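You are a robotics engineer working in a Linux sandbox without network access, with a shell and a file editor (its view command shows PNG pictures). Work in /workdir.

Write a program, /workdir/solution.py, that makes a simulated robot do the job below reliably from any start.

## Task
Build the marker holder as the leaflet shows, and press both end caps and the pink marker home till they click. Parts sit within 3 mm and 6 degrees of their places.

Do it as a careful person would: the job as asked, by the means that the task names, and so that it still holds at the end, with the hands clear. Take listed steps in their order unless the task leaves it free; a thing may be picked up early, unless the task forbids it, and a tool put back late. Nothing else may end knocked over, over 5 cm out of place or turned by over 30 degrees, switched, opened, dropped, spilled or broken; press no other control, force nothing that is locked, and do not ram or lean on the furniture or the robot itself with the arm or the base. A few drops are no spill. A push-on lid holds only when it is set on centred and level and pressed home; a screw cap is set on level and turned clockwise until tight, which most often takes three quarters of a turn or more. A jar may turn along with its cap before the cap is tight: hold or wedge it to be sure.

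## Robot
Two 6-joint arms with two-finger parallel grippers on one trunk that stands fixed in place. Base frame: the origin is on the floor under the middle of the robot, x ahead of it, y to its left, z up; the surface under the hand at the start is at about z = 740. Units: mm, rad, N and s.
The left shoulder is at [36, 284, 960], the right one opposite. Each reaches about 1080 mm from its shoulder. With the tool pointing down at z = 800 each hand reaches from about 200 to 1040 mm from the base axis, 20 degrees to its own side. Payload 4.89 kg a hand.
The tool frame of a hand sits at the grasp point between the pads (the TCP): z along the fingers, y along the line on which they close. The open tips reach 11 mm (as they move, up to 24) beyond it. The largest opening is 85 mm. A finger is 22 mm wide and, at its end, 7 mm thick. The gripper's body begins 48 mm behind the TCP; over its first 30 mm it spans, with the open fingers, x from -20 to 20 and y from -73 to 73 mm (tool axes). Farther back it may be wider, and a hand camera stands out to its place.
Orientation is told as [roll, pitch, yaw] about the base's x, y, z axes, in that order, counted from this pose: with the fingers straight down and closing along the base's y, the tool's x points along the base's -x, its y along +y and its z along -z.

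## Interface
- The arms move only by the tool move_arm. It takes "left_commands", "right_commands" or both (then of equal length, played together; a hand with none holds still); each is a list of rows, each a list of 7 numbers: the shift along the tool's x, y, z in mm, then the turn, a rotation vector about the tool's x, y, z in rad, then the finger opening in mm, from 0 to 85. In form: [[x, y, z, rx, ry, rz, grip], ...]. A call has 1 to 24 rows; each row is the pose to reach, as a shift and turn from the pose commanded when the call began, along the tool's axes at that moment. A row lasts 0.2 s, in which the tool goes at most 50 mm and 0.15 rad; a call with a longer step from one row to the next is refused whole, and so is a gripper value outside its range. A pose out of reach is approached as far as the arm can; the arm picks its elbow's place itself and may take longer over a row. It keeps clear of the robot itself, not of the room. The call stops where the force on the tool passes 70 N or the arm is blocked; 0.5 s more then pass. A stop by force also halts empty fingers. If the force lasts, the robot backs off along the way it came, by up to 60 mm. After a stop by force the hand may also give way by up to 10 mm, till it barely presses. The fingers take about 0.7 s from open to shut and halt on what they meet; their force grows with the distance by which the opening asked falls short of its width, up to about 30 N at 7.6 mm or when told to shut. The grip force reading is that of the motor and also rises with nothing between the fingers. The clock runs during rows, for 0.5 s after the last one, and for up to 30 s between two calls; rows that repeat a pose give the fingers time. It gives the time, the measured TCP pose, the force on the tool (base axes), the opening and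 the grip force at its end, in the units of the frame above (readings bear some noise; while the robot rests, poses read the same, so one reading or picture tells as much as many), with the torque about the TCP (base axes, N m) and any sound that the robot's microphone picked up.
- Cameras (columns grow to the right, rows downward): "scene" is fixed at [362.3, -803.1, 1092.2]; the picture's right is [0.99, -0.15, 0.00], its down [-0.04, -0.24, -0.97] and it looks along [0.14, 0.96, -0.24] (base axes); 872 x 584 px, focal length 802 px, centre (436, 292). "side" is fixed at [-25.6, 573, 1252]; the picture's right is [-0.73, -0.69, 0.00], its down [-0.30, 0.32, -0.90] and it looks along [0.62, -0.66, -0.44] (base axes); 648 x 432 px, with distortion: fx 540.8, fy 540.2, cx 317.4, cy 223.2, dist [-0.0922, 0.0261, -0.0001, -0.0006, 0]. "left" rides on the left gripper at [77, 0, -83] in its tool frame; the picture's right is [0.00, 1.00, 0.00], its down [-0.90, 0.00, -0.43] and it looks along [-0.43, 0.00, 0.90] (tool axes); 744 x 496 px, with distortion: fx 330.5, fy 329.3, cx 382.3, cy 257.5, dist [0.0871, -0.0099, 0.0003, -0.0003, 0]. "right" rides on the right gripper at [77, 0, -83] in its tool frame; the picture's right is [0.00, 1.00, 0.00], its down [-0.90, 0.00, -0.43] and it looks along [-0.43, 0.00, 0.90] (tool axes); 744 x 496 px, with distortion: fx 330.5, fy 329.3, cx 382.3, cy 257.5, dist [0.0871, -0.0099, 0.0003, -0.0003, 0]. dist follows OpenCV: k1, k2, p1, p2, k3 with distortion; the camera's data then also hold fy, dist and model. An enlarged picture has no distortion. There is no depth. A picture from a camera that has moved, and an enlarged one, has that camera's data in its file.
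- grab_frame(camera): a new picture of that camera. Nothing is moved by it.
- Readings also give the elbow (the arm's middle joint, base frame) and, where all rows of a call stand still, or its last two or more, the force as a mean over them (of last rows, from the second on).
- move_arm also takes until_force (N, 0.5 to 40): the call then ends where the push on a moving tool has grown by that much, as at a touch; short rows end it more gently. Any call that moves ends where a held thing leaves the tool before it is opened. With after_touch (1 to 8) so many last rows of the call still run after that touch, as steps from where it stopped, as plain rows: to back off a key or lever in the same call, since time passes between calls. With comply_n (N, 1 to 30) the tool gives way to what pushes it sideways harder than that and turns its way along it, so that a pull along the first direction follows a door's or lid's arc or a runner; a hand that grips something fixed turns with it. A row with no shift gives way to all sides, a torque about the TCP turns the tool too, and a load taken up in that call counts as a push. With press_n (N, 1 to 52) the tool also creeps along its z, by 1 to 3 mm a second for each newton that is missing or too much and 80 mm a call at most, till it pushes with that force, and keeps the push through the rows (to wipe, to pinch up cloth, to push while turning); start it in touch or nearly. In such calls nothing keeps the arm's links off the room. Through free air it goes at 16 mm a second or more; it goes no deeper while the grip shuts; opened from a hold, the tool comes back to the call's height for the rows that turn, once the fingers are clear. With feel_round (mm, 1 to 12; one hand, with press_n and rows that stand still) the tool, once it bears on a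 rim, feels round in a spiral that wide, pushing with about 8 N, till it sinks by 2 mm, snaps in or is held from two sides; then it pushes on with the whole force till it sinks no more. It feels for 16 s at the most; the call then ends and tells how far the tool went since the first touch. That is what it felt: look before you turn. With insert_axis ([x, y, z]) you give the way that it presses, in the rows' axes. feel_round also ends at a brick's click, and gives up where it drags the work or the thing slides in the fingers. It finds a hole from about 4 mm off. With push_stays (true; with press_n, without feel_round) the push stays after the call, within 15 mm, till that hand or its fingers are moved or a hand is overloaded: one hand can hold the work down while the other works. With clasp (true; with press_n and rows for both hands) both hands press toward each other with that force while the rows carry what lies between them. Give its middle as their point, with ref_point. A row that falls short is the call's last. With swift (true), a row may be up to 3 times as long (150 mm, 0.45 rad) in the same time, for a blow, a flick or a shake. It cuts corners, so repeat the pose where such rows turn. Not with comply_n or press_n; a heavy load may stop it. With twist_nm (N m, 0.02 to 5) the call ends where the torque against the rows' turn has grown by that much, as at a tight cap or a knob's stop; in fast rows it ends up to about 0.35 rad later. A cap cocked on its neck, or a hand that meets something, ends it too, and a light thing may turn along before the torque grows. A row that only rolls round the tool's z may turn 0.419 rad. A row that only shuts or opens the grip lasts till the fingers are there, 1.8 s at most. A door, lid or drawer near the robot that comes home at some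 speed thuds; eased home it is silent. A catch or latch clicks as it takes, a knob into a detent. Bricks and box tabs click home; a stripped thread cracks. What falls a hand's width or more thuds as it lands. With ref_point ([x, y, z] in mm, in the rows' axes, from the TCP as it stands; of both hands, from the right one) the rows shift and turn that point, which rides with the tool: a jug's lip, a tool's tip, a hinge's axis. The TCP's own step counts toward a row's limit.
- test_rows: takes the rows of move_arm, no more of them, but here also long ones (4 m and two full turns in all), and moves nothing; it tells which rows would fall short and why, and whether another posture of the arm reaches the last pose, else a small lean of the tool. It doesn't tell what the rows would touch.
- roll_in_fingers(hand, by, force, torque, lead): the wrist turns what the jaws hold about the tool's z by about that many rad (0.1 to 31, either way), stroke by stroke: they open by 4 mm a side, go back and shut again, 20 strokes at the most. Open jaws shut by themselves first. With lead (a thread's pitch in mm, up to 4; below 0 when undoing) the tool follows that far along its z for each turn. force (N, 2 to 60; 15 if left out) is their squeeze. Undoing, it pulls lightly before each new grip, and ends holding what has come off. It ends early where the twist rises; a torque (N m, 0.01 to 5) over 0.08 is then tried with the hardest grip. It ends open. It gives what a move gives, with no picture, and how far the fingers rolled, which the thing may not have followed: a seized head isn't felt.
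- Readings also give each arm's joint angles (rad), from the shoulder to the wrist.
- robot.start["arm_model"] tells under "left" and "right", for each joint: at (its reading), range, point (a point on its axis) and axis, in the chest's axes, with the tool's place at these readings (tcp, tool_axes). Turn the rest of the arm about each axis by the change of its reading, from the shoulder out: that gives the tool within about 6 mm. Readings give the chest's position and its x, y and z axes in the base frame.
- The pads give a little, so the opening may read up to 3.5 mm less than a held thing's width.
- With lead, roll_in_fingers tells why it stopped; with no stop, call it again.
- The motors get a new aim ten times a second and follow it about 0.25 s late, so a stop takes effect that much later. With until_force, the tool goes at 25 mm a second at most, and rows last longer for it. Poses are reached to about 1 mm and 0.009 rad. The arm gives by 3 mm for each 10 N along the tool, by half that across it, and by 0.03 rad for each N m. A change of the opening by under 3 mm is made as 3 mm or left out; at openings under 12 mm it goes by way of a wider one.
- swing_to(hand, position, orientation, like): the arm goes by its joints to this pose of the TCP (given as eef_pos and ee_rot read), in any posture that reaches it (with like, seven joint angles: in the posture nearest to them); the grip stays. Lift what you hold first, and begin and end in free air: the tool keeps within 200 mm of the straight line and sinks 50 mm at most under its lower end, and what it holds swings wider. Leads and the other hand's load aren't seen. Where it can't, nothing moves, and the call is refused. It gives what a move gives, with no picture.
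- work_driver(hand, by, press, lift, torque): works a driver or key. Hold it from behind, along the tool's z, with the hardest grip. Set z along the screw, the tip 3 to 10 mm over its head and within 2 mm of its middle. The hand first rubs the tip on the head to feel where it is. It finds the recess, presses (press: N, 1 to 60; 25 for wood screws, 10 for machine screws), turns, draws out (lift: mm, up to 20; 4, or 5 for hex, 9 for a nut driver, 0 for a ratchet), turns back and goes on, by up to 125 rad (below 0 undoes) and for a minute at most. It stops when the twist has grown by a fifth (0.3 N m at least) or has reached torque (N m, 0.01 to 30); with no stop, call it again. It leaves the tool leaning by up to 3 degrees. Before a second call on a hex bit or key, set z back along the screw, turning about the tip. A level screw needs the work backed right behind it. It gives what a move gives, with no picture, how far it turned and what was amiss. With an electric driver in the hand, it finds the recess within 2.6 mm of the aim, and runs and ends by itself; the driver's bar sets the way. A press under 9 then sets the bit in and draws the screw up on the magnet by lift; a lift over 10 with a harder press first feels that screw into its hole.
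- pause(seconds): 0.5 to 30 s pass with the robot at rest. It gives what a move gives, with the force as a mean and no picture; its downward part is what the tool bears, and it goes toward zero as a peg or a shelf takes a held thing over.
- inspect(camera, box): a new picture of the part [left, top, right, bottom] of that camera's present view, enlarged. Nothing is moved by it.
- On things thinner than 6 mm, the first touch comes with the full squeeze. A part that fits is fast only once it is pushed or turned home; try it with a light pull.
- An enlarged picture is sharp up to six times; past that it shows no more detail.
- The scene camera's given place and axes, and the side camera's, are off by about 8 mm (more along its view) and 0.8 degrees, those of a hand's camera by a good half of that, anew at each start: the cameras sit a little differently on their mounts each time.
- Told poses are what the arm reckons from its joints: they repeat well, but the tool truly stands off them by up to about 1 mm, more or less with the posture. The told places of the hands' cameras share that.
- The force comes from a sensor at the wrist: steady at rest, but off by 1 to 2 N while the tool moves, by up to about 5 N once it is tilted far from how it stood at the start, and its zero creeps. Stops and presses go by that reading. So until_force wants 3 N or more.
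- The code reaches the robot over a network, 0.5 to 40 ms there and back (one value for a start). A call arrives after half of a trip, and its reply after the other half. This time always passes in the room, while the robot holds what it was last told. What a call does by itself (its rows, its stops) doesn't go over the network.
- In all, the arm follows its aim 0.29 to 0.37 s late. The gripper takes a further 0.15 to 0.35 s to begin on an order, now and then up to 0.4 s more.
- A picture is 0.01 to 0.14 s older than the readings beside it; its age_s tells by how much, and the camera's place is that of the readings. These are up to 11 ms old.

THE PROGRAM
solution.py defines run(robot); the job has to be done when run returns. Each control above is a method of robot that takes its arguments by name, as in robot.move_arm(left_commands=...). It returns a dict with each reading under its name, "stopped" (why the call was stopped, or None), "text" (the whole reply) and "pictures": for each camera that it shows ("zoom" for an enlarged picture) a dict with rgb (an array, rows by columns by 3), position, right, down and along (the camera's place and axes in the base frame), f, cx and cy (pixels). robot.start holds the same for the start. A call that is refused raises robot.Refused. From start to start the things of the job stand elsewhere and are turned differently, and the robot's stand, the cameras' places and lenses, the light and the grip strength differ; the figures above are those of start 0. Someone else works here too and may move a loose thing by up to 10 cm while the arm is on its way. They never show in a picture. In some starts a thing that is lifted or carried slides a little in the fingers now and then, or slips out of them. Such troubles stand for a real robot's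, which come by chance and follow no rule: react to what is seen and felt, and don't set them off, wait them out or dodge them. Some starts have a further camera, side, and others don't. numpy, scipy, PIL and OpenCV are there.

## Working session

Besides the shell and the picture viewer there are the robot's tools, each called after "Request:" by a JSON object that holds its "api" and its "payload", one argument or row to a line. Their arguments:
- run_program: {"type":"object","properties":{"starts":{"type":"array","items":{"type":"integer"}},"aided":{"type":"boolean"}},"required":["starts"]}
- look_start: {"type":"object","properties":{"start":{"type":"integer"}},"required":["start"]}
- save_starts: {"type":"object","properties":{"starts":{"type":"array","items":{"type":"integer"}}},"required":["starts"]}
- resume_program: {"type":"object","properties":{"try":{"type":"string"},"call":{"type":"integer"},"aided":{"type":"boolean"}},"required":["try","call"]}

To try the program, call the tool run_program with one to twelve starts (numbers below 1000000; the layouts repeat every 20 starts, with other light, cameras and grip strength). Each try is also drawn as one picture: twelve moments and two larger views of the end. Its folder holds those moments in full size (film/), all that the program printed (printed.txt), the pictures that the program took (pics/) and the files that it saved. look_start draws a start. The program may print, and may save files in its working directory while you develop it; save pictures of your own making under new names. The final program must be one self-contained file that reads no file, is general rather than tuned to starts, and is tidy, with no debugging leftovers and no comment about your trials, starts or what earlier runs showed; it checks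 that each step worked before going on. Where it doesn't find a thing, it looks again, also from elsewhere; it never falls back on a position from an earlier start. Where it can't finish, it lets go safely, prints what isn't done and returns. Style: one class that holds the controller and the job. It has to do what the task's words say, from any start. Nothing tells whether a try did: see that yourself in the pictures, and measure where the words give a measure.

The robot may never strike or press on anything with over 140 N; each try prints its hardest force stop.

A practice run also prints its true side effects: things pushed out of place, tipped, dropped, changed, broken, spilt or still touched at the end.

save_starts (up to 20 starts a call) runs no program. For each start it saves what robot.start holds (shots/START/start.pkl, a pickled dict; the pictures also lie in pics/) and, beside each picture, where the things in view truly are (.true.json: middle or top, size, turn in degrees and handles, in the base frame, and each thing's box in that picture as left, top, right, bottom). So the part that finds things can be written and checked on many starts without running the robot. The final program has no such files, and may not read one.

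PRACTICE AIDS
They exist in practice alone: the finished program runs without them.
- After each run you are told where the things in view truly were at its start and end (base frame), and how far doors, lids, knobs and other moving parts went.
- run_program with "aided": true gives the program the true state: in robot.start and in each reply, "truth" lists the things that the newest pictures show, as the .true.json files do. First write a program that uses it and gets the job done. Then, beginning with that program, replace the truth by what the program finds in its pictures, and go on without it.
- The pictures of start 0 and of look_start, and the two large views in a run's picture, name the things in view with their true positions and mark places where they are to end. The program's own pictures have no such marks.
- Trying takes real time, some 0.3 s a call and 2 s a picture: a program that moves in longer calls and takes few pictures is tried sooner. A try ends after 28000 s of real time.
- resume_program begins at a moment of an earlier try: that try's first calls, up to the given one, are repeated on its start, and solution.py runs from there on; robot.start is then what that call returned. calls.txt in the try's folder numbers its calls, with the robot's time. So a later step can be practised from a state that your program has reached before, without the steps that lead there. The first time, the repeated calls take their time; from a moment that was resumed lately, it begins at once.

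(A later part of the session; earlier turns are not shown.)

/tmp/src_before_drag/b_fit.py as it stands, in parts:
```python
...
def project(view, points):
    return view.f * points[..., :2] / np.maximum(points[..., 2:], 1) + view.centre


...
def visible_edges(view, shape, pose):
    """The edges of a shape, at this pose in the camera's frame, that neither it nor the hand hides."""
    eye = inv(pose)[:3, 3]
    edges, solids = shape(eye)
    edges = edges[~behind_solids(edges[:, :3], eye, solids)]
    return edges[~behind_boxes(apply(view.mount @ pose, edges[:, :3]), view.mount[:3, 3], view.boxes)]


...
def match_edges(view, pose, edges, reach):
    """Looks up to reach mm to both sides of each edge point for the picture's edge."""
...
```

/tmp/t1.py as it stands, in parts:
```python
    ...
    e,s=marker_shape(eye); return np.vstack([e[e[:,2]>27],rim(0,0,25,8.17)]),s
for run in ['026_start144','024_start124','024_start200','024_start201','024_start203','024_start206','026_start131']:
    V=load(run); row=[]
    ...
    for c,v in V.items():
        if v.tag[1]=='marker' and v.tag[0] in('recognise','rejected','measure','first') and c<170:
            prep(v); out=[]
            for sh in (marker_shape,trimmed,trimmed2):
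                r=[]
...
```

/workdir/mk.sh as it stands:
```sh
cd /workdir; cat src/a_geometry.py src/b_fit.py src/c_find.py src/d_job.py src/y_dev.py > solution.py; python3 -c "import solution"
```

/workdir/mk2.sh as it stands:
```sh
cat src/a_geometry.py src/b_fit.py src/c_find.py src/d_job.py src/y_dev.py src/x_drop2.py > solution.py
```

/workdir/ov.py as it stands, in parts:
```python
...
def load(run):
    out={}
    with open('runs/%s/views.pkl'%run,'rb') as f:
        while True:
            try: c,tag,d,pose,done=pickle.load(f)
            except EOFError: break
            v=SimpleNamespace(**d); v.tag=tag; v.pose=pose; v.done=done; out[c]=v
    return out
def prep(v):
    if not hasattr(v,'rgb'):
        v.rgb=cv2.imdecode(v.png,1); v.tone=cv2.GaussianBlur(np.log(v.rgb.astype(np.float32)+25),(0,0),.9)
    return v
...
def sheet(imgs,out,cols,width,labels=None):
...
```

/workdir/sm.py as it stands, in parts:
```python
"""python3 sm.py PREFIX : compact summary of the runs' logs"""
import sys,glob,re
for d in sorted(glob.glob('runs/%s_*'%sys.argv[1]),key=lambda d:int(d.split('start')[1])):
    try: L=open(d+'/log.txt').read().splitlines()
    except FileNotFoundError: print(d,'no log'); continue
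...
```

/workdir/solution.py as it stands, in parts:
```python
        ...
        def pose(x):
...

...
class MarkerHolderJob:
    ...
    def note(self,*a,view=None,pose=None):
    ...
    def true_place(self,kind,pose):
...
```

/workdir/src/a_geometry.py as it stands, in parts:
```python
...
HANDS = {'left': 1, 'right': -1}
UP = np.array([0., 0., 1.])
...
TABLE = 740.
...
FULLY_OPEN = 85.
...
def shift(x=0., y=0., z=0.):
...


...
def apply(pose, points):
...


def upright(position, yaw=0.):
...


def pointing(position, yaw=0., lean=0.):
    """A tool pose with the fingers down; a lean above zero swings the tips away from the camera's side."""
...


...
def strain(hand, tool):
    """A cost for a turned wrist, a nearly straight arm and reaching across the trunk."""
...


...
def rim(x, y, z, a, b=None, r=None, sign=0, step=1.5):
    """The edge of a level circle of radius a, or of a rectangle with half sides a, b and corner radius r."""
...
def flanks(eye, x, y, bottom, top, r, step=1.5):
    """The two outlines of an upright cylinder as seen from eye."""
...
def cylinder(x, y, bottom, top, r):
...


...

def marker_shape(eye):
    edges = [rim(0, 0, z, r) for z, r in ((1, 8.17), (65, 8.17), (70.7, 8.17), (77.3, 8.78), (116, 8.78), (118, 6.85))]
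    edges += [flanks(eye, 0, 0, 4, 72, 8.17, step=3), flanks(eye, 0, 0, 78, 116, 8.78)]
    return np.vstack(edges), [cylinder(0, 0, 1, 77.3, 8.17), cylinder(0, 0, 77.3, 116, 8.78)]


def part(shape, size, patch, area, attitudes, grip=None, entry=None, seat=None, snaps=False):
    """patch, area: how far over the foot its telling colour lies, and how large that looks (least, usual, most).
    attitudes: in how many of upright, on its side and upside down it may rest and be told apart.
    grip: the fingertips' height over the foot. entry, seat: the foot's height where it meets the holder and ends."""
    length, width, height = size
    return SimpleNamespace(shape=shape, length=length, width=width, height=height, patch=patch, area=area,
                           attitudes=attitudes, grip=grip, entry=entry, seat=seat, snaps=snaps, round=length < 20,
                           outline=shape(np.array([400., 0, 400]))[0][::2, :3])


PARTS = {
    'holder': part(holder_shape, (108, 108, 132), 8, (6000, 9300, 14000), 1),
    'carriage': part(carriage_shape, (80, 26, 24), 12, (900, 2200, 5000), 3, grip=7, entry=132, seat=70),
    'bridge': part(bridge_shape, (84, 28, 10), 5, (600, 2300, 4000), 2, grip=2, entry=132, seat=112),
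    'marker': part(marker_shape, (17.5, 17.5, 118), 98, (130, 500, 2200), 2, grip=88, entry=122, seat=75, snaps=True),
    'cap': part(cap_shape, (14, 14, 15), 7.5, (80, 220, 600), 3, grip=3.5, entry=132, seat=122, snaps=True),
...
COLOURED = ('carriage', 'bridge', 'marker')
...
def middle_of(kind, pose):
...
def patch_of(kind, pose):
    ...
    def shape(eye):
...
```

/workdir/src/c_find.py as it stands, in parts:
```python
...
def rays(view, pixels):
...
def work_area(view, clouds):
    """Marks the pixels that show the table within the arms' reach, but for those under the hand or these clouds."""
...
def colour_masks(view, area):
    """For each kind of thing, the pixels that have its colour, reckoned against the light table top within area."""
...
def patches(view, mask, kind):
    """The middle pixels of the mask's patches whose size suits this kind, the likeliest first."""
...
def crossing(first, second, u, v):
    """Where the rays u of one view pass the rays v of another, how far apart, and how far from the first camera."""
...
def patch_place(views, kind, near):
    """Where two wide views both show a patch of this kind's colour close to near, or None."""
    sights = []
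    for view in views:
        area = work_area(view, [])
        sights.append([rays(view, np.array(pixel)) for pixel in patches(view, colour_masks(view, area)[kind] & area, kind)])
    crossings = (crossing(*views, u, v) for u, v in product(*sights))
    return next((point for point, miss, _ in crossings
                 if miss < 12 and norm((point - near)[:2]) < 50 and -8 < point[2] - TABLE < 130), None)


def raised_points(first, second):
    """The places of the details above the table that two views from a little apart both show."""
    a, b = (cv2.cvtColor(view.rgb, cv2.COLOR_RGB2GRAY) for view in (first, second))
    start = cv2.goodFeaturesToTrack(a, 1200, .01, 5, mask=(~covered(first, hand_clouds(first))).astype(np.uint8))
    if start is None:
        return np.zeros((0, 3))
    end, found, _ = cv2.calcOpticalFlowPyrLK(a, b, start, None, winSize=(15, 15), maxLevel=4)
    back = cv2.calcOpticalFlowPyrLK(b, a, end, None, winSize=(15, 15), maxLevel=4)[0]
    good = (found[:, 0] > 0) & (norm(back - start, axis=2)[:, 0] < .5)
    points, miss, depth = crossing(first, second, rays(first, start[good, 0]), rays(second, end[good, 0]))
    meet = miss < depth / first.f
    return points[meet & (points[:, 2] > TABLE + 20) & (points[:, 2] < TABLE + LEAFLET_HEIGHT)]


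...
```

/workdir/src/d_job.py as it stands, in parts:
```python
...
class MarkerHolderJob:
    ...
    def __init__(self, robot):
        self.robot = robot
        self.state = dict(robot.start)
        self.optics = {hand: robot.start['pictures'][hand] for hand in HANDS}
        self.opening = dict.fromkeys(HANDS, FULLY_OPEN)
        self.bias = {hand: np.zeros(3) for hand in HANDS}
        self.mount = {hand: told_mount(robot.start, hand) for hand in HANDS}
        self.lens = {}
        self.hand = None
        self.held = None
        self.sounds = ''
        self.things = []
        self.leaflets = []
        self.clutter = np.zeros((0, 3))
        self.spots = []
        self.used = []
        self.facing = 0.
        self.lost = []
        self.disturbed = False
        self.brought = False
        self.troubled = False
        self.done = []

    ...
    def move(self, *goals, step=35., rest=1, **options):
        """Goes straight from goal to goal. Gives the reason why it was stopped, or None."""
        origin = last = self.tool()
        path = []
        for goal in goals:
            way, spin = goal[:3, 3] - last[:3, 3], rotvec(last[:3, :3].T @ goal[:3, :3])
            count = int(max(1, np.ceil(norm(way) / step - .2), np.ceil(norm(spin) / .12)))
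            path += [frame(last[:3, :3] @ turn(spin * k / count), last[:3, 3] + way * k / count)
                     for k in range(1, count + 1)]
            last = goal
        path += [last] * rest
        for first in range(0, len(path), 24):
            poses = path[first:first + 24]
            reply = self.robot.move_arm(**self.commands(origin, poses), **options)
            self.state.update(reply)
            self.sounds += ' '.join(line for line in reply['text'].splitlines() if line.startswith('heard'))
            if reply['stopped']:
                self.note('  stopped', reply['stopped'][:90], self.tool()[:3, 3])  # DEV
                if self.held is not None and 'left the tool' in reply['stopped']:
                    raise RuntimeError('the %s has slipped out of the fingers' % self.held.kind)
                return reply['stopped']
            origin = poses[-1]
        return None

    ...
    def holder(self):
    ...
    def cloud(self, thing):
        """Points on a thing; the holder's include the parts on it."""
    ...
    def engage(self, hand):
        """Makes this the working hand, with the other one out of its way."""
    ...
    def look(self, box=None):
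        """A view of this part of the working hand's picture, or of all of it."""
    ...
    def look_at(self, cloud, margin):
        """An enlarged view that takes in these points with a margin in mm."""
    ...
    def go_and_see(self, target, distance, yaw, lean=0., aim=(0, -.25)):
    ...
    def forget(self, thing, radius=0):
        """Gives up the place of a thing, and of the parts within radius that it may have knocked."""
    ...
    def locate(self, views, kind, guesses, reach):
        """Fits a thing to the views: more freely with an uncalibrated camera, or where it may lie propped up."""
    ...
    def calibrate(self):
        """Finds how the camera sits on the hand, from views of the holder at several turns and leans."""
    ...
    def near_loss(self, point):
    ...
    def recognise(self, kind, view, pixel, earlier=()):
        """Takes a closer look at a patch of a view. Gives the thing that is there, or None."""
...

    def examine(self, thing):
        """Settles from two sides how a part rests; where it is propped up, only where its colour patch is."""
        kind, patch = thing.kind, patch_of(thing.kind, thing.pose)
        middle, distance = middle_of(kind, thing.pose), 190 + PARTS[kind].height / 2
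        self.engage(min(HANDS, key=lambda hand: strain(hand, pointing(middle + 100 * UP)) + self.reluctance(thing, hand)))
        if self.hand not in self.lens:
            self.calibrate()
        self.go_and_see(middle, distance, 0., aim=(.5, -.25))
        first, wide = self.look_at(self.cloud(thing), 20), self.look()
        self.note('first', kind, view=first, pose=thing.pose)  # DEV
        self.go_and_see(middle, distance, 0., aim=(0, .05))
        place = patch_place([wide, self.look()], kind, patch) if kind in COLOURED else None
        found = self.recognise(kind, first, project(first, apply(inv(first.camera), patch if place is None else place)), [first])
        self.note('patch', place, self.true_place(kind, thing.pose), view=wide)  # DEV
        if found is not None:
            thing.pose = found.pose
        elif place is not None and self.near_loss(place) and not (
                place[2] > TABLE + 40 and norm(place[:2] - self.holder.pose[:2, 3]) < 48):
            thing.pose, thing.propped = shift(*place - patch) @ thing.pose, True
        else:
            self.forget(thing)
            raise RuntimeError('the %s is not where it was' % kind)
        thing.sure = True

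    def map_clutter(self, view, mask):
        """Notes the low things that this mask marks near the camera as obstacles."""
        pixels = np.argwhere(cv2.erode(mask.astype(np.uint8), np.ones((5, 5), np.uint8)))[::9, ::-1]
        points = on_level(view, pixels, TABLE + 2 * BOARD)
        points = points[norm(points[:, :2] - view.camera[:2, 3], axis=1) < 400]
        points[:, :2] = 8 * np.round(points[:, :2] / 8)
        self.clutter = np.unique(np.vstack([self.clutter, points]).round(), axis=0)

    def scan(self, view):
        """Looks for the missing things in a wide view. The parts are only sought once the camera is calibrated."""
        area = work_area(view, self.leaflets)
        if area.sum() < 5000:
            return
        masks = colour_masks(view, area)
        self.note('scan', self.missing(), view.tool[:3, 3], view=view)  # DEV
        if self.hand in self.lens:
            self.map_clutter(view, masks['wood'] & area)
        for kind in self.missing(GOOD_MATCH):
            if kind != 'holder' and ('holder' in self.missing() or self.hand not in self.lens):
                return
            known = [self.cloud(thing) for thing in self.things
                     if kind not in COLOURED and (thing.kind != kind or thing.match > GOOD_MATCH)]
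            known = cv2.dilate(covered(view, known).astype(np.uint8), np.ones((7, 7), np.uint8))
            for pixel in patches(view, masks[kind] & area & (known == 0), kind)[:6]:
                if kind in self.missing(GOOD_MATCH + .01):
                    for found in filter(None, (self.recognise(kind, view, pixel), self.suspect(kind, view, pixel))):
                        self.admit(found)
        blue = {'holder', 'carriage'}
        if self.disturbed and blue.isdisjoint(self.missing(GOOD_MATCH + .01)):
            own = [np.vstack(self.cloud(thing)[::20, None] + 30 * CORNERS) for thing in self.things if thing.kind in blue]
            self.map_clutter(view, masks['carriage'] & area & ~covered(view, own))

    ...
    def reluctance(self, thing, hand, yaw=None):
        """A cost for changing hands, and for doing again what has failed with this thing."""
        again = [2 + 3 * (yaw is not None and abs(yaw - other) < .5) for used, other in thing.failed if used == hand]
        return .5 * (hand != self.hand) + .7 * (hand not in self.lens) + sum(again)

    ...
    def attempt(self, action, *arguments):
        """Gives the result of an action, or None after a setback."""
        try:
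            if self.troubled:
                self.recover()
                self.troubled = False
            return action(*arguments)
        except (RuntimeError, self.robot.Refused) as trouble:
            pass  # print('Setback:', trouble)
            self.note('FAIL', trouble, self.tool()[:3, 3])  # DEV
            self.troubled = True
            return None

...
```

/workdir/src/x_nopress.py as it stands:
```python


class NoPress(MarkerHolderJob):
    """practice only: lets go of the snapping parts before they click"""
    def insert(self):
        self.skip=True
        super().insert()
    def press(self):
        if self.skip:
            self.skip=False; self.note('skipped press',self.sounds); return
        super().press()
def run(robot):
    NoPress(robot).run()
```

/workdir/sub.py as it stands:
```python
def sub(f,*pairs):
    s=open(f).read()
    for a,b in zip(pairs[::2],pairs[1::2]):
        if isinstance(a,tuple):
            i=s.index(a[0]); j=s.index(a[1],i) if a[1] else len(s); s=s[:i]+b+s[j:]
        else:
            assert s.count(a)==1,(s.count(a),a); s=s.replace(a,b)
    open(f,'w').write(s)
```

```bash
cd /workdir && python3 - <<'E'
from sub import sub
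sub('src/a_geometry.py',("def marker_shape(eye):","def part(shape"),'''def marker_shape(eye):
    rings = (1.2, 8.17), (70.2, 8.25), (76.1, 8.25), (80.5, 8.78), (116, 8.78), (118, 6.85)
    edges = [rim(0, 0, z, r) for z, r in rings] + [flanks(eye, 0, 0, 4, 76, 8.17, step=3), flanks(eye, 0, 0, 81, 116, 8.78)]
    return np.vstack(edges), [cylinder(0, 0, 1, 80.5, 8.17), cylinder(0, 0, 80.5, 116, 8.78)]


''')
E
sed -i "s/if v.tag\[1\]=='marker' and/if isinstance(v.tag[1],str) and v.tag[1]=='marker' and/; s/(marker_shape,trimmed,trimmed2)/(marker_shape,trimmed)/; s/,'024_start203','024_start206','026_start131'//" /tmp/t1.py; python3 /tmp/t1.py
```

```text
026_start144 44 reco 413 ['0.37/0.43', '0.43/0.45']
026_start144 50 reje 229 ['0.40/0.41', '0.43/0.44']
026_start144 58 reco 391 ['0.46/0.44', '0.50/0.50']
026_start144 85 reco 419 ['0.67/0.54', '0.75/0.60']
026_start144 96 reco 393 ['0.70/0.54', '0.80/0.40']
026_start144 104 reco 275 ['0.74/0.56', '0.82/0.64']
026_start144 160 firs 113 ['0.41/0.31', '0.44/0.32']
026_start144 161 reje 114 ['0.50/0.58', '0.62/0.68']
026_start144 164 reco 132 ['0.45/0.43', '0.50/0.46']
026_start144 165 firs 147 ['0.08/0.10', '0.07/0.06']
026_start144 166 reje 86 ['0.43/0.38', '0.48/0.41']
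026_start144 169 reco 101 ['0.47/0.46', '0.51/0.47']
024_start124 43 reco 414 ['0.62/0.50', '0.71/0.59']
024_start124 53 reco 232 ['0.71/0.56', '0.79/0.63']
024_start124 123 firs 122 ['0.75/0.42', '0.85/0.46']
024_start124 124 reco 119 ['0.72/0.40', '0.81/0.42']
024_start124 126 meas 127 ['0.75/0.43', '0.84/0.47']
024_start124 127 meas 90 ['0.73/0.40', '0.83/0.42']
024_start124 128 meas 91 ['0.73/0.36', '0.84/0.39']
024_start200 23 reco 333 ['0.65/0.55', '0.73/0.61']
024_start200 32 reco 316 ['0.67/0.53', '0.76/0.56']
024_start200 87 firs 121 ['0.77/0.40', '0.87/0.44']
024_start200 88 reco 121 ['0.72/0.39', '0.80/0.42']
024_start200 90 meas 118 ['0.74/0.37', '0.82/0.39']
024_start200 91 meas 79 ['0.75/0.41', '0.83/0.43']
024_start200 92 meas 80 ['0.78/0.41', '0.87/0.44']
024_start201 32 reco 157 ['0.80/0.62', '0.90/0.65']
024_start201 100 firs 113 ['0.78/0.40', '0.89/0.43']
024_start201 101 reco 119 ['0.72/0.38', '0.81/0.41']
024_start201 103 meas 110 ['0.80/0.42', '0.90/0.54']
024_start201 104 meas 77 ['0.75/0.46', '0.84/0.49']
024_start201 105 meas 77 ['0.79/0.43', '0.89/0.49']
```

```bash
cd /workdir && cat > /tmp/t2.py <<'E'
import sys; sys.argv=['x']
exec(open('ov.py').read().split("if __name__")[0])
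V=load('026_start144'); ims=[]
for c in (160,164):
    v=prep(V[c]); m,P=locate([v],marker_shape,[upright((867,148,749))],12); print(m,P[:3,3])
    Q=inv(v.camera)@P; e=visible_edges(v,marker_shape,Q); M=match_edges(v,Q,e,.5)
    px=project(v,apply(Q,M.points)); err=((px-M.pixels)*M.normal).sum(1)/M.scale
    img=cv2.resize(v.rgb,None,fx=2,fy=2,interpolation=cv2.INTER_CUBIC)
    for p,w,er in zip(px*2+.5,M.weight,err):
        col=(0,0,255) if w<.5 else (0,160,0) if abs(er)<.3 else (0,0,0)
        cv2.circle(img,(int(p[0]),int(p[1])),3,col,-1)
    x0,y0=(px.min(0)*2-40).clip(0).astype(int); ims.append(img[y0:y0+620,x0:x0+930])
    for z in (70.2,76.1,80.5,116,118):
        k=np.abs(M.points[:,2]-z)<.01; print(z,k.sum(),M.weight[k].mean().round(2),np.median(err[k]).round(2))
ims=[cv2.copyMakeBorder(i,0,620-i.shape[0],0,930-i.shape[1],0) for i in ims]
sheet(ims,'/tmp/o.png',2,744)
E
python3 /tmp/t2.py
```

```text
0.41134384 [867.13803416 149.10828097 748.92248807]
70.2 18 0.64 0.05
76.1 15 0.69 0.06
80.5 19 0.79 0.03
116 36 0.72 0.03
118 28 0.44 0.1
0.4495216 [866.67394311 149.18021419 748.94805626]
70.2 18 0.8 0.06
76.1 14 0.9 -0.01
80.5 20 0.85 0.13
116 36 0.84 0.06
118 28 0.37 0.04
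```

View /tmp/o.png

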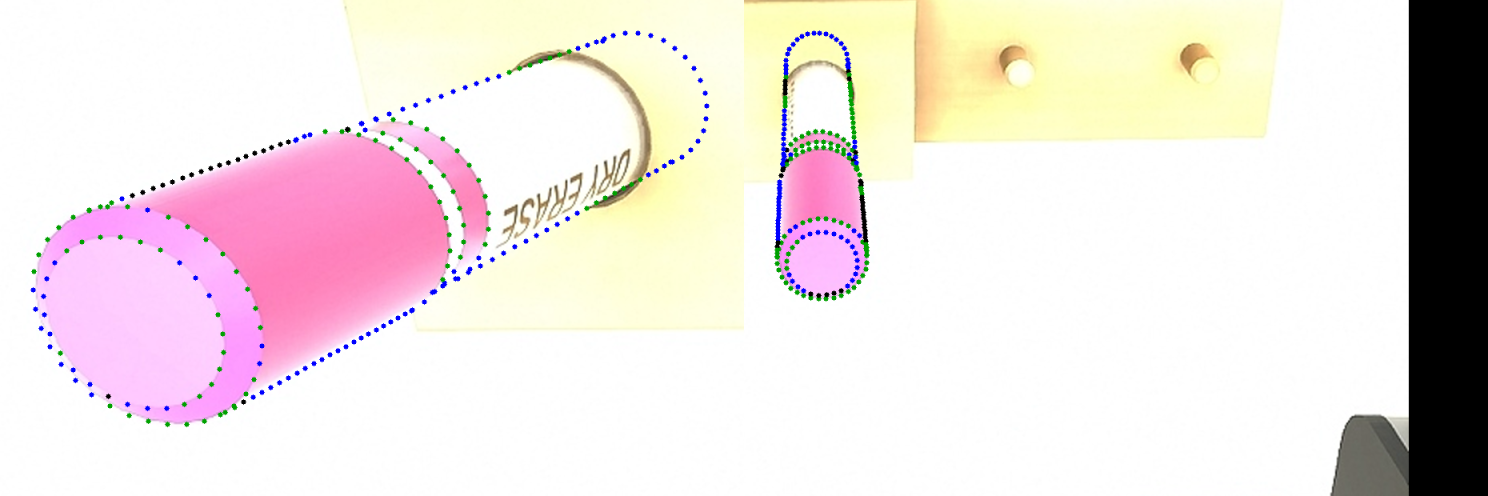

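```bash
cd /workdir && python3 - <<'E'
from sub import sub
sub('src/a_geometry.py',("def marker_shape(eye):","def part(shape"),'''def marker_shape(eye):
    edges = [rim(0, 0, z, r) for z, r in ((70.2, 8.25), (76.1, 8.25), (80.5, 8.78), (116, 8.78), (118, 6.85))]
    edges += [rim(0, 0, 1.2, 8.17, step=2), flanks(eye, 0, 0, 6, 76, 8.17, step=5), flanks(eye, 0, 0, 82, 116, 8.78, step=2.5)]
    return np.vstack(edges), [cylinder(0, 0, 1, 80.5, 8.17), cylinder(0, 0, 80.5, 116, 8.78)]


''')
sub('src/c_find.py',('''    """Where two wide views both show''',"def raised_points"),'''    """The place closest to near at which two wide views both show a patch of this kind's colour, or None."""
    sights = []
    for view in views:
        area = work_area(view, [])
        sights.append([rays(view, np.array(pixel)) for pixel in patches(view, colour_masks(view, area)[kind] & area, kind)])
    crossings = (crossing(*views, u, v) for u, v in product(*sights))
    reach = 50 + .7 * PARTS[kind].patch
    return min((point for point, miss, _ in crossings
                if miss < 12 and norm((point - near)[:2]) < reach and -8 < point[2] - TABLE < 130),
               key=lambda point: norm(point - near), default=None)


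''')
sub('src/d_job.py',("    def examine(self, thing):","    def map_clutter"),'''    def examine(self, thing):
        """Settles from two sides how a part rests; where it is propped up, only where its colour patch is."""
        kind, distance = thing.kind, 190 + PARTS[thing.kind].height / 2
        above = pointing(middle_of(kind, thing.pose) + 100 * UP)
        self.engage(min(HANDS, key=lambda hand: strain(hand, above) + self.reluctance(thing, hand)))
        self.opening[self.hand] = FULLY_OPEN
        if self.hand not in self.lens:
            self.calibrate()
        for _ in range(2):
            middle, patch = middle_of(kind, thing.pose), patch_of(kind, thing.pose)
            self.go_and_see(middle, distance, 0., aim=(.5, -.25))
            first, wide = self.look_at(self.cloud(thing), 20), self.look()
            self.note('first', kind, view=first, pose=thing.pose)  # DEV
            self.go_and_see(middle, distance, 0., aim=(0, .05))
            place = patch_place([wide, self.look()], kind, patch) if kind in COLOURED else None
            if place is not None:
                thing.pose = shift(*place - patch) @ thing.pose
            if place is None or norm(place - patch) < 25:
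                break
        found = self.recognise(kind, first, project(first, apply(inv(first.camera), patch_of(kind, thing.pose))), [first])
        self.note('patch', place, self.true_place(kind, thing.pose), view=wide)  # DEV
        if found is not None:
            thing.pose = found.pose
        elif place is not None and self.near_loss(place) and (
                place[2] < TABLE + (40 if norm(place[:2] - self.holder.pose[:2, 3]) < 48 else 85)):
            thing.propped = True
        else:
            self.forget(thing)
            raise RuntimeError('the %s is not where it was' % kind)
        thing.sure = True

''',
'''        masks = colour_masks(view, area)
''','''        masks = colour_masks(view, area)
        if (view.rgb[area] == 255).mean() > .5:
            self.doubt[self.hand] = max(self.doubt[self.hand], 3)
''',
'''        """A cost for changing hands, and for doing again what has failed with this thing."""
''','''        """A cost for changing hands, for a dazzled camera or past setbacks, and for doing again what has failed."""
''',
"return .5 * (hand != self.hand) + .7 * (hand not in self.lens) + sum(again)","return .5 * (hand != self.hand) + .7 * (hand not in self.lens) + self.doubt[hand] + sum(again)",
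'''        self.lens = {}
''','''        self.doubt = dict.fromkeys(HANDS, 0.)
        self.lens = {}
''',
'''            self.troubled = True
''','''            self.doubt[self.hand] += .7
            self.troubled = True
''')
E
sed -i "s/(marker_shape,trimmed)/(marker_shape,)/" /tmp/t1.py; python3 /tmp/t1.py | awk '{printf "%s %s %s | ", $2,$3,$5} END{print ""}'; sh mk.sh; cat src/x_nopress.py >> solution.py; python3 -c "import solution"; python3 - <<'E'
import pickle,numpy as np,cv2
with open('/workdir/runs/026_start144/views.pkl','rb') as fh:
    for k in range(14):
        c,a,d,p,done=pickle.load(fh)
        g=cv2.imdecode(d['png'],1); print(c,(g==255).mean().round(2),(g>250).mean().round(2),end=' | ')
E
ls runs/026_start144/pics | head -5
```

```text
44 reco ['0.43/0.43'] | 50 reje ['0.44/0.41'] | 58 reco ['0.50/0.42'] | 85 reco ['0.69/0.51'] | 96 reco ['0.72/0.52'] | 104 reco ['0.74/0.54'] | 160 firs ['0.47/0.30'] | 161 reje ['0.57/0.62'] | 164 reco ['0.49/0.44'] | 165 firs ['0.07/0.09'] | 166 reje ['0.45/0.36'] | 169 reco ['0.50/0.45'] | 43 reco ['0.63/0.47'] | 53 reco ['0.71/0.53'] | 123 firs ['0.77/0.39'] | 124 reco ['0.73/0.39'] | 126 meas ['0.77/0.41'] | 127 meas ['0.76/0.38'] | 128 meas ['0.74/0.35'] | 23 reco ['0.65/0.53'] | 32 reco ['0.70/0.46'] | 87 firs ['0.77/0.39'] | 88 reco ['0.72/0.32'] | 90 meas ['0.73/0.34'] | 91 meas ['0.74/0.38'] | 92 meas ['0.78/0.39'] | 32 reco ['0.82/0.53'] | 100 firs ['0.80/0.39'] | 101 reco ['0.73/0.34'] | 103 meas ['0.80/0.39'] | 104 meas ['0.74/0.42'] | 105 meas ['0.81/0.39'] | 
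1 0.09 0.14 | 2 0.09 0.13 | 3 0.09 0.14 | 4 0.1 0.15 | 5 0.26 0.38 | 6 0.25 0.37 | 7 0.25 0.36 | 8 0.24 0.36 | 9 0.52 0.73 | 10 0.43 0.64 | 11 0.45 0.67 | 12 0.59 0.84 | 13 0.5 0.72 | 14 0.5 0.72 | 000_left.json
000_left.png
000_right.json
000_right.png
000_scene.json
```

```bash
cd /workdir && sed -i 's/(view.rgb\[area\] == 255).mean()/(view.rgb[area] > 250).mean()/' src/d_job.py && sh mk.sh; cat src/x_nopress.py >> solution.py; python3 -c "import solution"
```

```text
(no output)
```

Request:
{"api": "run_program", "payload": {
  "starts": [144,164,184],
  "aided": true
}}

```text
start 144: the program ran to its end; ended at 626 s after 717 calls; force stops 0; side effects: none; picture: runs/027_start144/film.png
truly, at the start (base frame, mm): holder base middle [755.0, 117.0, 806.0], turned -84.0 degrees; coil spring middle [935.0, -99.0, 758.0], turned -85.0 degrees; coil spring middle [818.0, 224.0, 758.0], turned 101.0 degrees; blue carriage middle [755.0, -45.0, 752.0], turned -159.0 degrees; red bridge middle [863.0, -137.0, 745.0], turned -33.0 degrees; end cap middle [921.0, 221.0, 747.0], turned 70.0 degrees; end cap middle [896.0, -225.0, 747.0], turned -62.0 degrees; pink marker middle [868.0, 148.0, 808.0], turned -90.0 degrees; brown mailer left inner wall middle [744.0, -408.0, 741.0], turned to -0.0 degrees (shut 90.0, open 0.0); brown mailer left wall top middle [744.0, -438.0, 741.0], turned to -0.0 degrees (shut 90.0, open 0.0); brown mailer left front ear middle [671.0, -482.0, 741.0], turned to -0.0 degrees (shut 90.0, open 0.0); brown mailer left outer wall middle [744.0, -470.0, 741.0], turned to -0.0 degrees (shut 90.0, open 0.0); brown mailer left back ear middle [817.0, -481.0, 741.0], turned to 0.0 degrees (shut 90.0, open 0.0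); sensor amplifier middle [898.0, -385.0, 748.0], turned -10.0 degrees; brown mailer front wall middle [670.0, -580.0, 741.0], turned to 0.0 degrees (shut 90.0, open 0.0); brown mailer middle [744.0, -580.0, 741.0], turned -90.0 degrees
truly, at the end (base frame, mm): holder base middle [755.0, 117.0, 806.0], turned -84.0 degrees; coil spring middle [758.0, 87.0, 792.0], turned -82.0 degrees; coil spring middle [753.0, 147.0, 792.0], turned 59.0 degrees; blue carriage middle [756.0, 117.0, 822.0], turned 96.0 degrees; red bridge middle [755.0, 117.0, 857.0], turned 96.0 degrees; end cap middle [758.0, 87.0, 870.0], turned 55.0 degrees; end cap middle [752.0, 147.0, 870.0], turned -32.0 degrees; pink marker middle [756.0, 117.0, 874.0], turned -135.0 degrees; brown mailer left front ear middle [671.0, -482.0, 741.0], turned to -0.0 degrees (shut 90.0, open 0.0); brown mailer front wall middle [670.0, -580.0, 741.0], turned to 0.0 degrees (shut 90.0, open 0.0)
truly, parts that move: brown mailer left inner wall turns from 90 (shut) to 0 (open) degrees: -0 at the start, -0 to -0 on the way, -0 at the end; brown mailer left wall top turns from 90 (shut) to 0 (open) degrees: -0 at the start, -0 to -0 on the way, -0 at the end; brown mailer left front ear turns from 90 (shut) to 0 (open) degrees: -0 at the start, -0 to -0 on the way, -0 at the end; brown mailer left outer wall turns from 90 (shut) to 0 (open) degrees: -0 at the start, -0 to -0 on the way, -0 at the end; brown mailer left back ear turns from 90 (shut) to 0 (open) degrees: 0 at the start, 0 to 0 on the way, 0 at the end; brown mailer front wall turns from 90 (shut) to 0 (open) degrees: 0 at the start, 0 to 0 on the way, 0 at the end; brown mailer left lid wing turns from 90 (shut) to 0 (open) degrees: 0 at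 the start, 0 to 0 on the way, 0 at the end; brown mailer tuck flap turns from 90 (shut) to 0 (open) degrees: -0 at the start, -0 to -0 on the way, -0 at the end
The marker holder is built.

start 164: the program ran to its end; ended at 488 s after 450 calls; force stops 0; side effects: none; picture: runs/027_start164/film.png
truly, at the start (base frame, mm): holder base middle [755.0, 116.0, 806.0], turned -84.0 degrees; coil spring middle [935.0, -99.0, 758.0], turned -85.0 degrees; coil spring middle [818.0, 224.0, 758.0], turned 101.0 degrees; blue carriage middle [755.0, -45.0, 752.0], turned -159.0 degrees; red bridge middle [863.0, -138.0, 745.0], turned -33.0 degrees; end cap middle [921.0, 221.0, 747.0], turned 70.0 degrees; end cap middle [896.0, -225.0, 747.0], turned -62.0 degrees; pink marker middle [868.0, 148.0, 808.0], turned -90.0 degrees; brown mailer left inner wall middle [744.0, -408.0, 741.0], turned to -0.0 degrees (shut 90.0, open 0.0); brown mailer left wall top middle [744.0, -439.0, 741.0], turned to -0.0 degrees (shut 90.0, open 0.0); brown mailer left front ear middle [671.0, -482.0, 741.0], turned to -0.0 degrees (shut 90.0, open 0.0); brown mailer left outer wall middle [744.0, -470.0, 741.0], turned to -0.0 degrees (shut 90.0, open 0.0); sensor amplifier middle [898.0, -385.0, 748.0], turned -10.0 degrees; brown mailer left back ear middle [817.0, -482.0, 741.0], turned to 0.0 degrees (shut 90.0, open 0.0); pinion middle [748.0, 510.0, 755.0], turned -90.0 degrees; brown mailer front wall middle [669.0, -580.0, 741.0], turned to 0.0 degrees (shut 90.0, open 0.0)
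truly, at the end (base frame, mm): holder base middle [755.0, 116.0, 806.0], turned -84.0 degrees; coil spring middle [753.0, 147.0, 792.0], turned -94.0 degrees; coil spring middle [759.0, 86.0, 792.0], turned 160.0 degrees; blue carriage middle [756.0, 116.0, 822.0], turned 96.0 degrees; red bridge middle [756.0, 117.0, 857.0], turned 96.0 degrees; end cap middle [759.0, 87.0, 870.0], turned 70.0 degrees; end cap middle [752.0, 146.0, 870.0], turned -32.0 degrees; pink marker middle [756.0, 116.0, 874.0], turned -90.0 degrees; brown mailer left front ear middle [671.0, -482.0, 741.0], turned to -0.0 degrees (shut 90.0, open 0.0)
truly, parts that move: brown mailer left inner wall turns from 90 (shut) to 0 (open) degrees: -0 at the start, -0 to -0 on the way, -0 at the end; brown mailer left wall top turns from 90 (shut) to 0 (open) degrees: -0 at the start, -0 to -0 on the way, -0 at the end; brown mailer left front ear turns from 90 (shut) to 0 (open) degrees: -0 at the start, -0 to -0 on the way, -0 at the end; brown mailer left outer wall turns from 90 (shut) to 0 (open) degrees: -0 at the start, -0 to -0 on the way, -0 at the end; brown mailer left back ear turns from 90 (shut) to 0 (open) degrees: 0 at the start, 0 to 0 on the way, 0 at the end; brown mailer front wall turns from 90 (shut) to 0 (open) degrees: 0 at the start, 0 to 0 on the way, 0 at the end; brown mailer left lid wing turns from 90 (shut) to 0 (open) degrees: 0 at the start, 0 to 0 on the way, 0 at the end; brown mailer tuck flap turns from 90 (shut) to 0 (open) degrees: -0 at the start, -0 to -0 on the way, -0 at the end
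The marker holder is built.

start 184: the program ran to its end; ended at 438 s after 419 calls; force stops 0; side effects: none; picture: runs/027_start184/film.png
truly, at the start (base frame, mm): holder base middle [755.0, 117.0, 806.0], turned -84.0 degrees; coil spring middle [935.0, -99.0, 758.0], turned -85.0 degrees; coil spring middle [818.0, 224.0, 758.0], turned 101.0 degrees; blue carriage middle [755.0, -45.0, 752.0], turned -159.0 degrees; red bridge middle [863.0, -137.0, 745.0], turned -33.0 degrees; end cap middle [921.0, 221.0, 747.0], turned 70.0 degrees; end cap middle [896.0, -225.0, 747.0], turned -62.0 degrees; pink marker middle [868.0, 148.0, 808.0], turned -90.0 degrees; brown mailer left inner wall middle [744.0, -408.0, 741.0], turned to -0.0 degrees (shut 90.0, open 0.0); brown mailer left wall top middle [744.0, -438.0, 741.0], turned to -0.0 degrees (shut 90.0, open 0.0); brown mailer left front ear middle [671.0, -482.0, 741.0], turned to -0.0 degrees (shut 90.0, open 0.0); brown mailer left outer wall middle [744.0, -470.0, 741.0], turned to -0.0 degrees (shut 90.0, open 0.0); peg board middle [868.0, 197.0, 757.0], turned -90.0 degrees; pinion middle [748.0, 510.0, 755.0], turned -90.0 degrees; brown mailer left back ear middle [817.0, -481.0, 741.0], turned to 0.0 degrees (shut 90.0, open 0.0); sensor amplifier middle [898.0, -385.0, 748.0], turned -10.0 degrees
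truly, at the end (base frame, mm): holder base middle [755.0, 117.0, 806.0], turned -84.0 degrees; coil spring middle [752.0, 146.0, 792.0], turned -99.0 degrees; coil spring middle [759.0, 87.0, 792.0], turned 158.0 degrees; blue carriage middle [756.0, 117.0, 822.0], turned 96.0 degrees; red bridge middle [756.0, 117.0, 857.0], turned 96.0 degrees; end cap middle [759.0, 87.0, 870.0], turned 71.0 degrees; end cap middle [753.0, 146.0, 871.0], turned -32.0 degrees; pink marker middle [756.0, 117.0, 874.0], turned -90.0 degrees; brown mailer left front ear middle [671.0, -482.0, 741.0], turned to -0.0 degrees (shut 90.0, open 0.0)
truly, parts that move: brown mailer left inner wall turns from 90 (shut) to 0 (open) degrees: -0 at the start, -0 to -0 on the way, -0 at the end; brown mailer left wall top turns from 90 (shut) to 0 (open) degrees: -0 at the start, -0 to -0 on the way, -0 at the end; brown mailer left front ear turns from 90 (shut) to 0 (open) degrees: -0 at the start, -0 to -0 on the way, -0 at the end; brown mailer left outer wall turns from 90 (shut) to 0 (open) degrees: -0 at the start, -0 to -0 on the way, -0 at the end; brown mailer left back ear turns from 90 (shut) to 0 (open) degrees: 0 at the start, 0 to 0 on the way, 0 at the end; brown mailer front wall turns from 90 (shut) to 0 (open) degrees: 0 at the start, 0 to 0 on the way, 0 at the end; brown mailer left lid wing turns from 90 (shut) to 0 (open) degrees: 0 at the start, 0 to 0 on the way, 0 at the end; brown mailer tuck flap turns from 90 (shut) to 0 (open) degrees: -0 at the start, -0 to -0 on the way, -0 at the end
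The marker holder is built.
```

```bash
cd /workdir && python3 sm.py 027 | sed 's/has slipped out of the fingers/SLIP/; s/is not where it was/GONE/; s/base \[[^|]*|//' | cut -c1-190; grep -E "press|lower|sits cap" runs/027_start184/log.txt | tail -14 | cut -c1-120
```

```text
== 027_start144 626 END 7 []  | hands rlrrrlrr | low measure [0.34, 0.5, 0.55] | sits [0.91, 0.91, 0.97, 1.0, 0.92, 0.9, 0.87]
    21 recognise holder [752.8 118.1 733.6] up 1.0 [0.43] dark True TRUE-mine [2. -1. 6.] tilt 0 #9
    28 recognise holder [754.12 116.6 732.75] up 1.0 [0.53] dark True TRUE-mine [1. 0. 7.] tilt 0 #12
    75 recognise marker [866.37 148.88 748.94] up 1.0 [0.44 0.38] dark True TRUE-mine [2. -1. 0.] tilt 0 #46
    75 recognise spring [928.88 -93.6 740.] up 1.0 [0.4] dark True TRUE-mine [6. -5. -0.] tilt 0 #51
    80 recognise marker [866.03 147.79 748.95] up 1.0 [0.54 0.47] dark True TRUE-mine [2. 0. 0.] tilt 0 #55
    187 FAIL the spring GONE [857.41 106.74 925.45] 
    196 recognise spring [822.06 436.98 746.2] up 0.0 [0.29 0.43] dark True TRUE-mine [-3. -231. 12.] tilt 0 #114
    206 recognise spring [1101.96 -283.04 746.16] up -0.0 [0.16 0.49] dark False TRUE-mine [-340. 388. 46.] tilt 0 #120
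    209 recognise spring [208.06 71.2 746.2] up 0.0 [0.06 0.47] dark False TRUE-mine [535. 26. 46.] tilt 0 #127
    226 FAIL the spring GONE [799.13 455.59 845.89] 
    251 recognise spring [1091.29 -317.61 746.18] up 0.0 [0.15 0.52] dark False TRUE-mine [-337. 387. 46.] tilt 0 #152
    267 recognise spring [820.97 223.59 749.02] up 1.0 [0.45 0.45 0.39 0.45] dark True TRUE-mine [-3. 0. -9.] tilt 0 #161
    280 FAIL the spring GONE [794.87 222.32 858.23] 
    288 recognise spring [816.88 224.56 739.99] up 1.0 [0.42 0.25] dark False TRUE-mine [1. -1. 0.] tilt 0 #167
    291 recognise spring [820.28 473.06 746.18] up 0.0 [0.28 0.58] dark True TRUE-mine [-2. -231. 12.] tilt 0 #169
    297 FAIL the spring GONE [798.64 455.17 846.39] 
    308 recognise spring [820.57 472.89 746.18] up 0.0 [0.27 0.56] dark True TRUE-mine [-3. -231. 12.] tilt 0 #175
    313 FAIL the spring GONE [798.12 455.3 846.48] 
    324 recognise spring [820.67 470.15 746.19] up -0.0 [0.31 0.58] dark True TRUE-mine [-3. -228. 12.] tilt 0 #181
    331 recognise spring [202.08 68.29 746.2] up 0.0 [0.11 0.47] dark False TRUE-mine [542. 30. 46.] tilt 0 #190
    340 recognise spring [1104.23 -286. 746.16] up -0.0 [0.15 0.49] dark False TRUE-mine [-342. 391. 46.] tilt 0 #199
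    497 skipped press  
    548 lower 0 124.02 [0.2, 0.3, 0.5] 
    548 skipped press  
    601 skipped press  
== 027_start164 488 END 7 []  | hands lrllrlrl | low measure [0.0, 0.6, 0.63] | sits [0.84, 0.93, 0.94, 0.98, 0.92, 0.89, 0.86]
    8 recognise holder [754.18 113.09 734.11] up 1.0 [0.48] dark True TRUE-mine [1. 3. 6.] tilt 0 #3
    71 recognise spring [935.81 -100.3 739.99] up 1.0 [0.55] dark True TRUE-mine [-1. 1. 0.] tilt 0 #35
    215 FAIL the carriage GONE [755.39 -46.5 816.04] 
    398 skipped press  
    463 skipped press  
== 027_start184 438 END 7 []  | hands lrlrlrl | low measure [0.58, 0.59, 0.61] | sits [0.81, 0.89, 0.93, 0.97, 0.89, 0.87, 0.88]
    9 recognise holder [749.21 114.14 742.62] up 1.0 [0.46] dark True TRUE-mine [6. 3. -3.] tilt 0 #3
    25 recognise holder [745.83 115.59 745.4] up 1.0 [0.59] dark True TRUE-mine [9. 1. -5.] tilt 0 #10
    318 skipped press  
    368 skipped press  
    415 skipped press  
125 lower None 45.88 [-0.5, 0.4, 0.4] 
194 lower None 45.64 [2.3, -0.8, 2.0] 
243 lower None 70.28 [0.0, 0.7, 1.6] 
283 lower None 112.38 [0.7, 0.0, 0.1] 
318 lower None 123.46 [-0.1, 0.7, 2.3] 
318 skipped press  
323 sits cap [0.13 0.06 1.1] [0.89] #109
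333 press heard: snap 8.8 
368 lower None 123.47 [0.8, -0.3, 1.6] 
368 skipped press  
374 sits cap [-0.04 0.05 1.17] [0.87] #118
415 lower None 76.4 [0.2, 0.1, 1.8] 
415 skipped press  
431 press heard: snap 14.3 
```

```bash
cd /workdir && awk '$1>=364 && $1<=392' runs/027_start184/log.txt | cut -c1-170; awk '$2>=366 && $2<=392' runs/027_start184/calls.txt | grep -v test_rows | cut -c1-150 | head -30; awk '$1>=495 && $1<=515 || $1>=546 && $1<=570 || $1>=598' runs/027_start144/log.txt | grep -v -E "measure|in hand|plan|first|patch|recog" | cut -c1-150
```

```text
365 lined up [0.37 -0.38 0.07] 741.12 
368  stopped stopped in row 12 (right hand): the force on the tool changed by as much as was asked; the [747.51 143.84 892.7] 
368 lower None 123.47 [0.8, -0.3, 1.6] 
368 skipped press  
374 measure holder [755.9 116.86 740.29] [0.42 0.25 0.18] 0.7 #117
374 sits cap [-0.04 0.05 1.17] [0.87] #118
386 first marker #119
388 recognise marker [869.73 148.99 748.95] up 1.0 [0.78 0.07] dark True TRUE-mine [-2. -1. 0.] tilt 0 #120
388 patch [868.64 148.94 850.78] TRUE-mine [-1. -1. -4.] tilt 0 #121
388 plan marker left 0.12 0.0 0.0 1.48 
391 measure marker [869.7 148.76 748.89] [-0.03 -0.24 -0.06] 0.79 #122
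356 368.4 s move_arm
357 370.0 s move_arm
358 371.4 s move_arm
361 373.7 s move_arm
362 373.8 s inspect
363 374.2 s inspect
365 379.7 s move_arm
366 380.9 s move_arm
369 386.2 s move_arm
370 386.3 s inspect
371 386.3 s inspect
374 388.2 s move_arm
375 388.3 s inspect
376 388.4 s inspect
381 391.0 s move_arm
382 391.0 s inspect
497  stopped stopped in row 12 (left hand): the force on the tool changed by as much as was asked; the [754.52 87.91 891.34] 
497 lower None 123.67 [-0.3, 0.0, 2.3] 
497 skipped press  
503 sits cap [-0.06 0.1 1.4] [0.92] #249
509  stopped stopped in row 10 (left hand): the force on the tool changed by as much as was asked; the [757.75 87.9 902.09] 
512 press heard: snap 9.2 
548  stopped stopped in row 12 (right hand): the force on the tool changed by as much as was asked; the [747.57 142.77 893.24] 
548 lower 0 124.02 [0.2, 0.3, 0.5] 
548 skipped press  
553 sits cap [-0.17 0.06 1.67] [0.9] #258
559  stopped stopped in row 8 (right hand): the force on the tool changed by as much as was asked; the [749.9 143.88 902.87] 
562 press heard: snap 7.3 
601  stopped stopped in row 13 (right hand): the force on the tool changed by as much as was asked; the [744.93 115.27 930.31] 
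601 lower None 76.43 [0.2, 0.6, 2.4] 
601 skipped press  
606 sits marker [0.36 0.08 1.58] [0.87] #270
613  stopped stopped in row 9 (right hand): the force on the tool changed by as much as was asked; the [752.47 114.77 959.06] 
617 press heard: snap 14.3 
626 END 7 [] 
```

```bash
cd /workdir && ls runs/027_start184; sed -n 348,360p runs/027_start184/calls.txt; cp solution.py /tmp/keep.py; cat > solution.py <<'E'
def run(robot):
    print('START', robot.start['text'][-600:], [(t['name'],t['centre']) for t in robot.start.get('truth',[]) if 'cap' in t['name']])
    r=robot.pause(seconds=1); print(r['text'][-300:])
    r=robot.grab_frame(camera='scene'); print([(t['name'],t['centre']) for t in r.get('truth',[]) if 'cap' in t['name']])
E
```

```text
calls.txt
film
film.png
log.txt
pics
printed.txt
solution.py
views.pkl
348 358.7 s inspect
349 358.7 s inspect
350 360.8 s move_arm
351 360.8 s inspect
352 362.3 s move_arm
353 363.3 s move_arm
354 364.4 s move_arm
355 365.4 s move_arm
356 368.4 s move_arm
357 370.0 s move_arm
358 371.4 s move_arm
359 371.4 s test_rows
360 371.5 s test_rows
```

Request:
{"api": "resume_program", "payload": {
  "try": "027_start184",
  "call": 357,
  "aided": true
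}}

```text
start 184: the program ran to its end; ended at 372 s after 2 calls; force stops 0; side effects: none; picture: runs/028_start184/film.png
truly, at the start (base frame, mm): holder base middle [755.0, 117.0, 806.0], turned -84.0 degrees; coil spring middle [935.0, -99.0, 758.0], turned -85.0 degrees; coil spring middle [818.0, 224.0, 758.0], turned 101.0 degrees; blue carriage middle [755.0, -45.0, 752.0], turned -159.0 degrees; red bridge middle [863.0, -137.0, 745.0], turned -33.0 degrees; end cap middle [921.0, 221.0, 747.0], turned 70.0 degrees; end cap middle [896.0, -225.0, 747.0], turned -62.0 degrees; pink marker middle [868.0, 148.0, 808.0], turned -90.0 degrees; brown mailer left inner wall middle [744.0, -408.0, 741.0], turned to -0.0 degrees (shut 90.0, open 0.0); brown mailer left wall top middle [744.0, -438.0, 741.0], turned to -0.0 degrees (shut 90.0, open 0.0); brown mailer left front ear middle [671.0, -482.0, 741.0], turned to -0.0 degrees (shut 90.0, open 0.0); brown mailer left outer wall middle [744.0, -470.0, 741.0], turned to -0.0 degrees (shut 90.0, open 0.0); peg board middle [868.0, 197.0, 757.0], turned -90.0 degrees; pinion middle [748.0, 510.0, 755.0], turned -90.0 degrees; brown mailer left back ear middle [817.0, -481.0, 741.0], turned to 0.0 degrees (shut 90.0, open 0.0); sensor amplifier middle [898.0, -385.0, 748.0], turned -10.0 degrees
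truly, at the end (base frame, mm): holder base middle [755.0, 117.0, 806.0], turned -84.0 degrees; coil spring middle [752.0, 146.0, 792.0], turned -99.0 degrees; coil spring middle [759.0, 87.0, 792.0], turned 158.0 degrees; blue carriage middle [756.0, 117.0, 822.0], turned 96.0 degrees; red bridge middle [756.0, 117.0, 857.0], turned 96.0 degrees; end cap middle [759.0, 87.0, 870.0], turned 71.0 degrees; end cap middle [753.0, 146.0, 871.0], turned -32.0 degrees; pink marker middle [868.0, 148.0, 808.0], turned -90.0 degrees; peg board middle [868.0, 197.0, 757.0], turned -90.0 degrees; scrap tray middle [868.0, 450.0, 754.0], turned -90.0 degrees; holder leaflet middle [1123.0, 87.0, 873.0], turned -87.0 degrees; pinion middle [748.0, 510.0, 755.0], turned -90.0 degrees
truly, parts that move: brown mailer left inner wall turns from 90 (shut) to 0 (open) degrees: -0 at the start, -0 to -0 on the way, -0 at the end; brown mailer left wall top turns from 90 (shut) to 0 (open) degrees: -0 at the start, -0 to -0 on the way, -0 at the end; brown mailer left front ear turns from 90 (shut) to 0 (open) degrees: -0 at the start, -0 to -0 on the way, -0 at the end; brown mailer left outer wall turns from 90 (shut) to 0 (open) degrees: -0 at the start, -0 to -0 on the way, -0 at the end; brown mailer left back ear turns from 90 (shut) to 0 (open) degrees: 0 at the start, 0 to 0 on the way, 0 at the end; brown mailer front wall turns from 90 (shut) to 0 (open) degrees: 0 at the start, 0 to 0 on the way, 0 at the end; brown mailer left lid wing turns from 90 (shut) to 0 (open) degrees: 0 at the start, 0 to 0 on the way, 0 at the end; brown mailer tuck flap turns from 90 (shut) to 0 (open) degrees: -0 at the start, -0 to -0 on the way, -0 at the end
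START es: [-0.716, -0.445, 0.0, 2.072, 1.627, 1.571, -0.721]
left_elbow: [-73.1, 294.9, 1344.0]
right_eef_pos: [747.6, 143.4, 892.6]
right_ee_rot: [0.003, -0.239, 0.524]
right_wrist_force: [1.5, -0.2, 0.2]
right_mean force: [1.43, -0.21, 0.46]
right_torque: [0.03, 0.23, 0.01]
right_gripper_width: 25.6
right_grasp_force: 0.1
right_joint angles: [0.536, 0.951, 0.0, 0.885, 2.075, 1.571, 0.012]
right_elbow: [353.9, -238.2, 1206.9]
right joints allow a turn about the tool's z of: [2.967, -2.967]
chest position: [0.0, -0.0, 959.9]
chest axes: [[1.0, 0.0, 0.0], [0.0, 1.0, 0.0], [0.0, 0.0, 1.0]]
heard: snap [('end cap', [759.0, 87.0, 870.0]), ('end cap', [753.0, 146.0, 871.0])]
3, -0.21, 0.28]
right_torque: [0.0, 0.19, 0.01]
right_gripper_width: 25.6
right_grasp_force: 0.0
right_joint angles: [0.536, 0.951, 0.0, 0.885, 2.075, 1.571, 0.012]
right_elbow: [353.9, -238.2, 1206.9]
chest position: [0.0, -0.0, 959.9]
chest axes: [[1.0, 0.0, 0.0], [0.0, 1.0, 0.0], [0.0, 0.0, 1.0]]
[('end cap', [759.0, 87.0, 870.0]), ('end cap', [753.0, 146.0, 871.0])]
```

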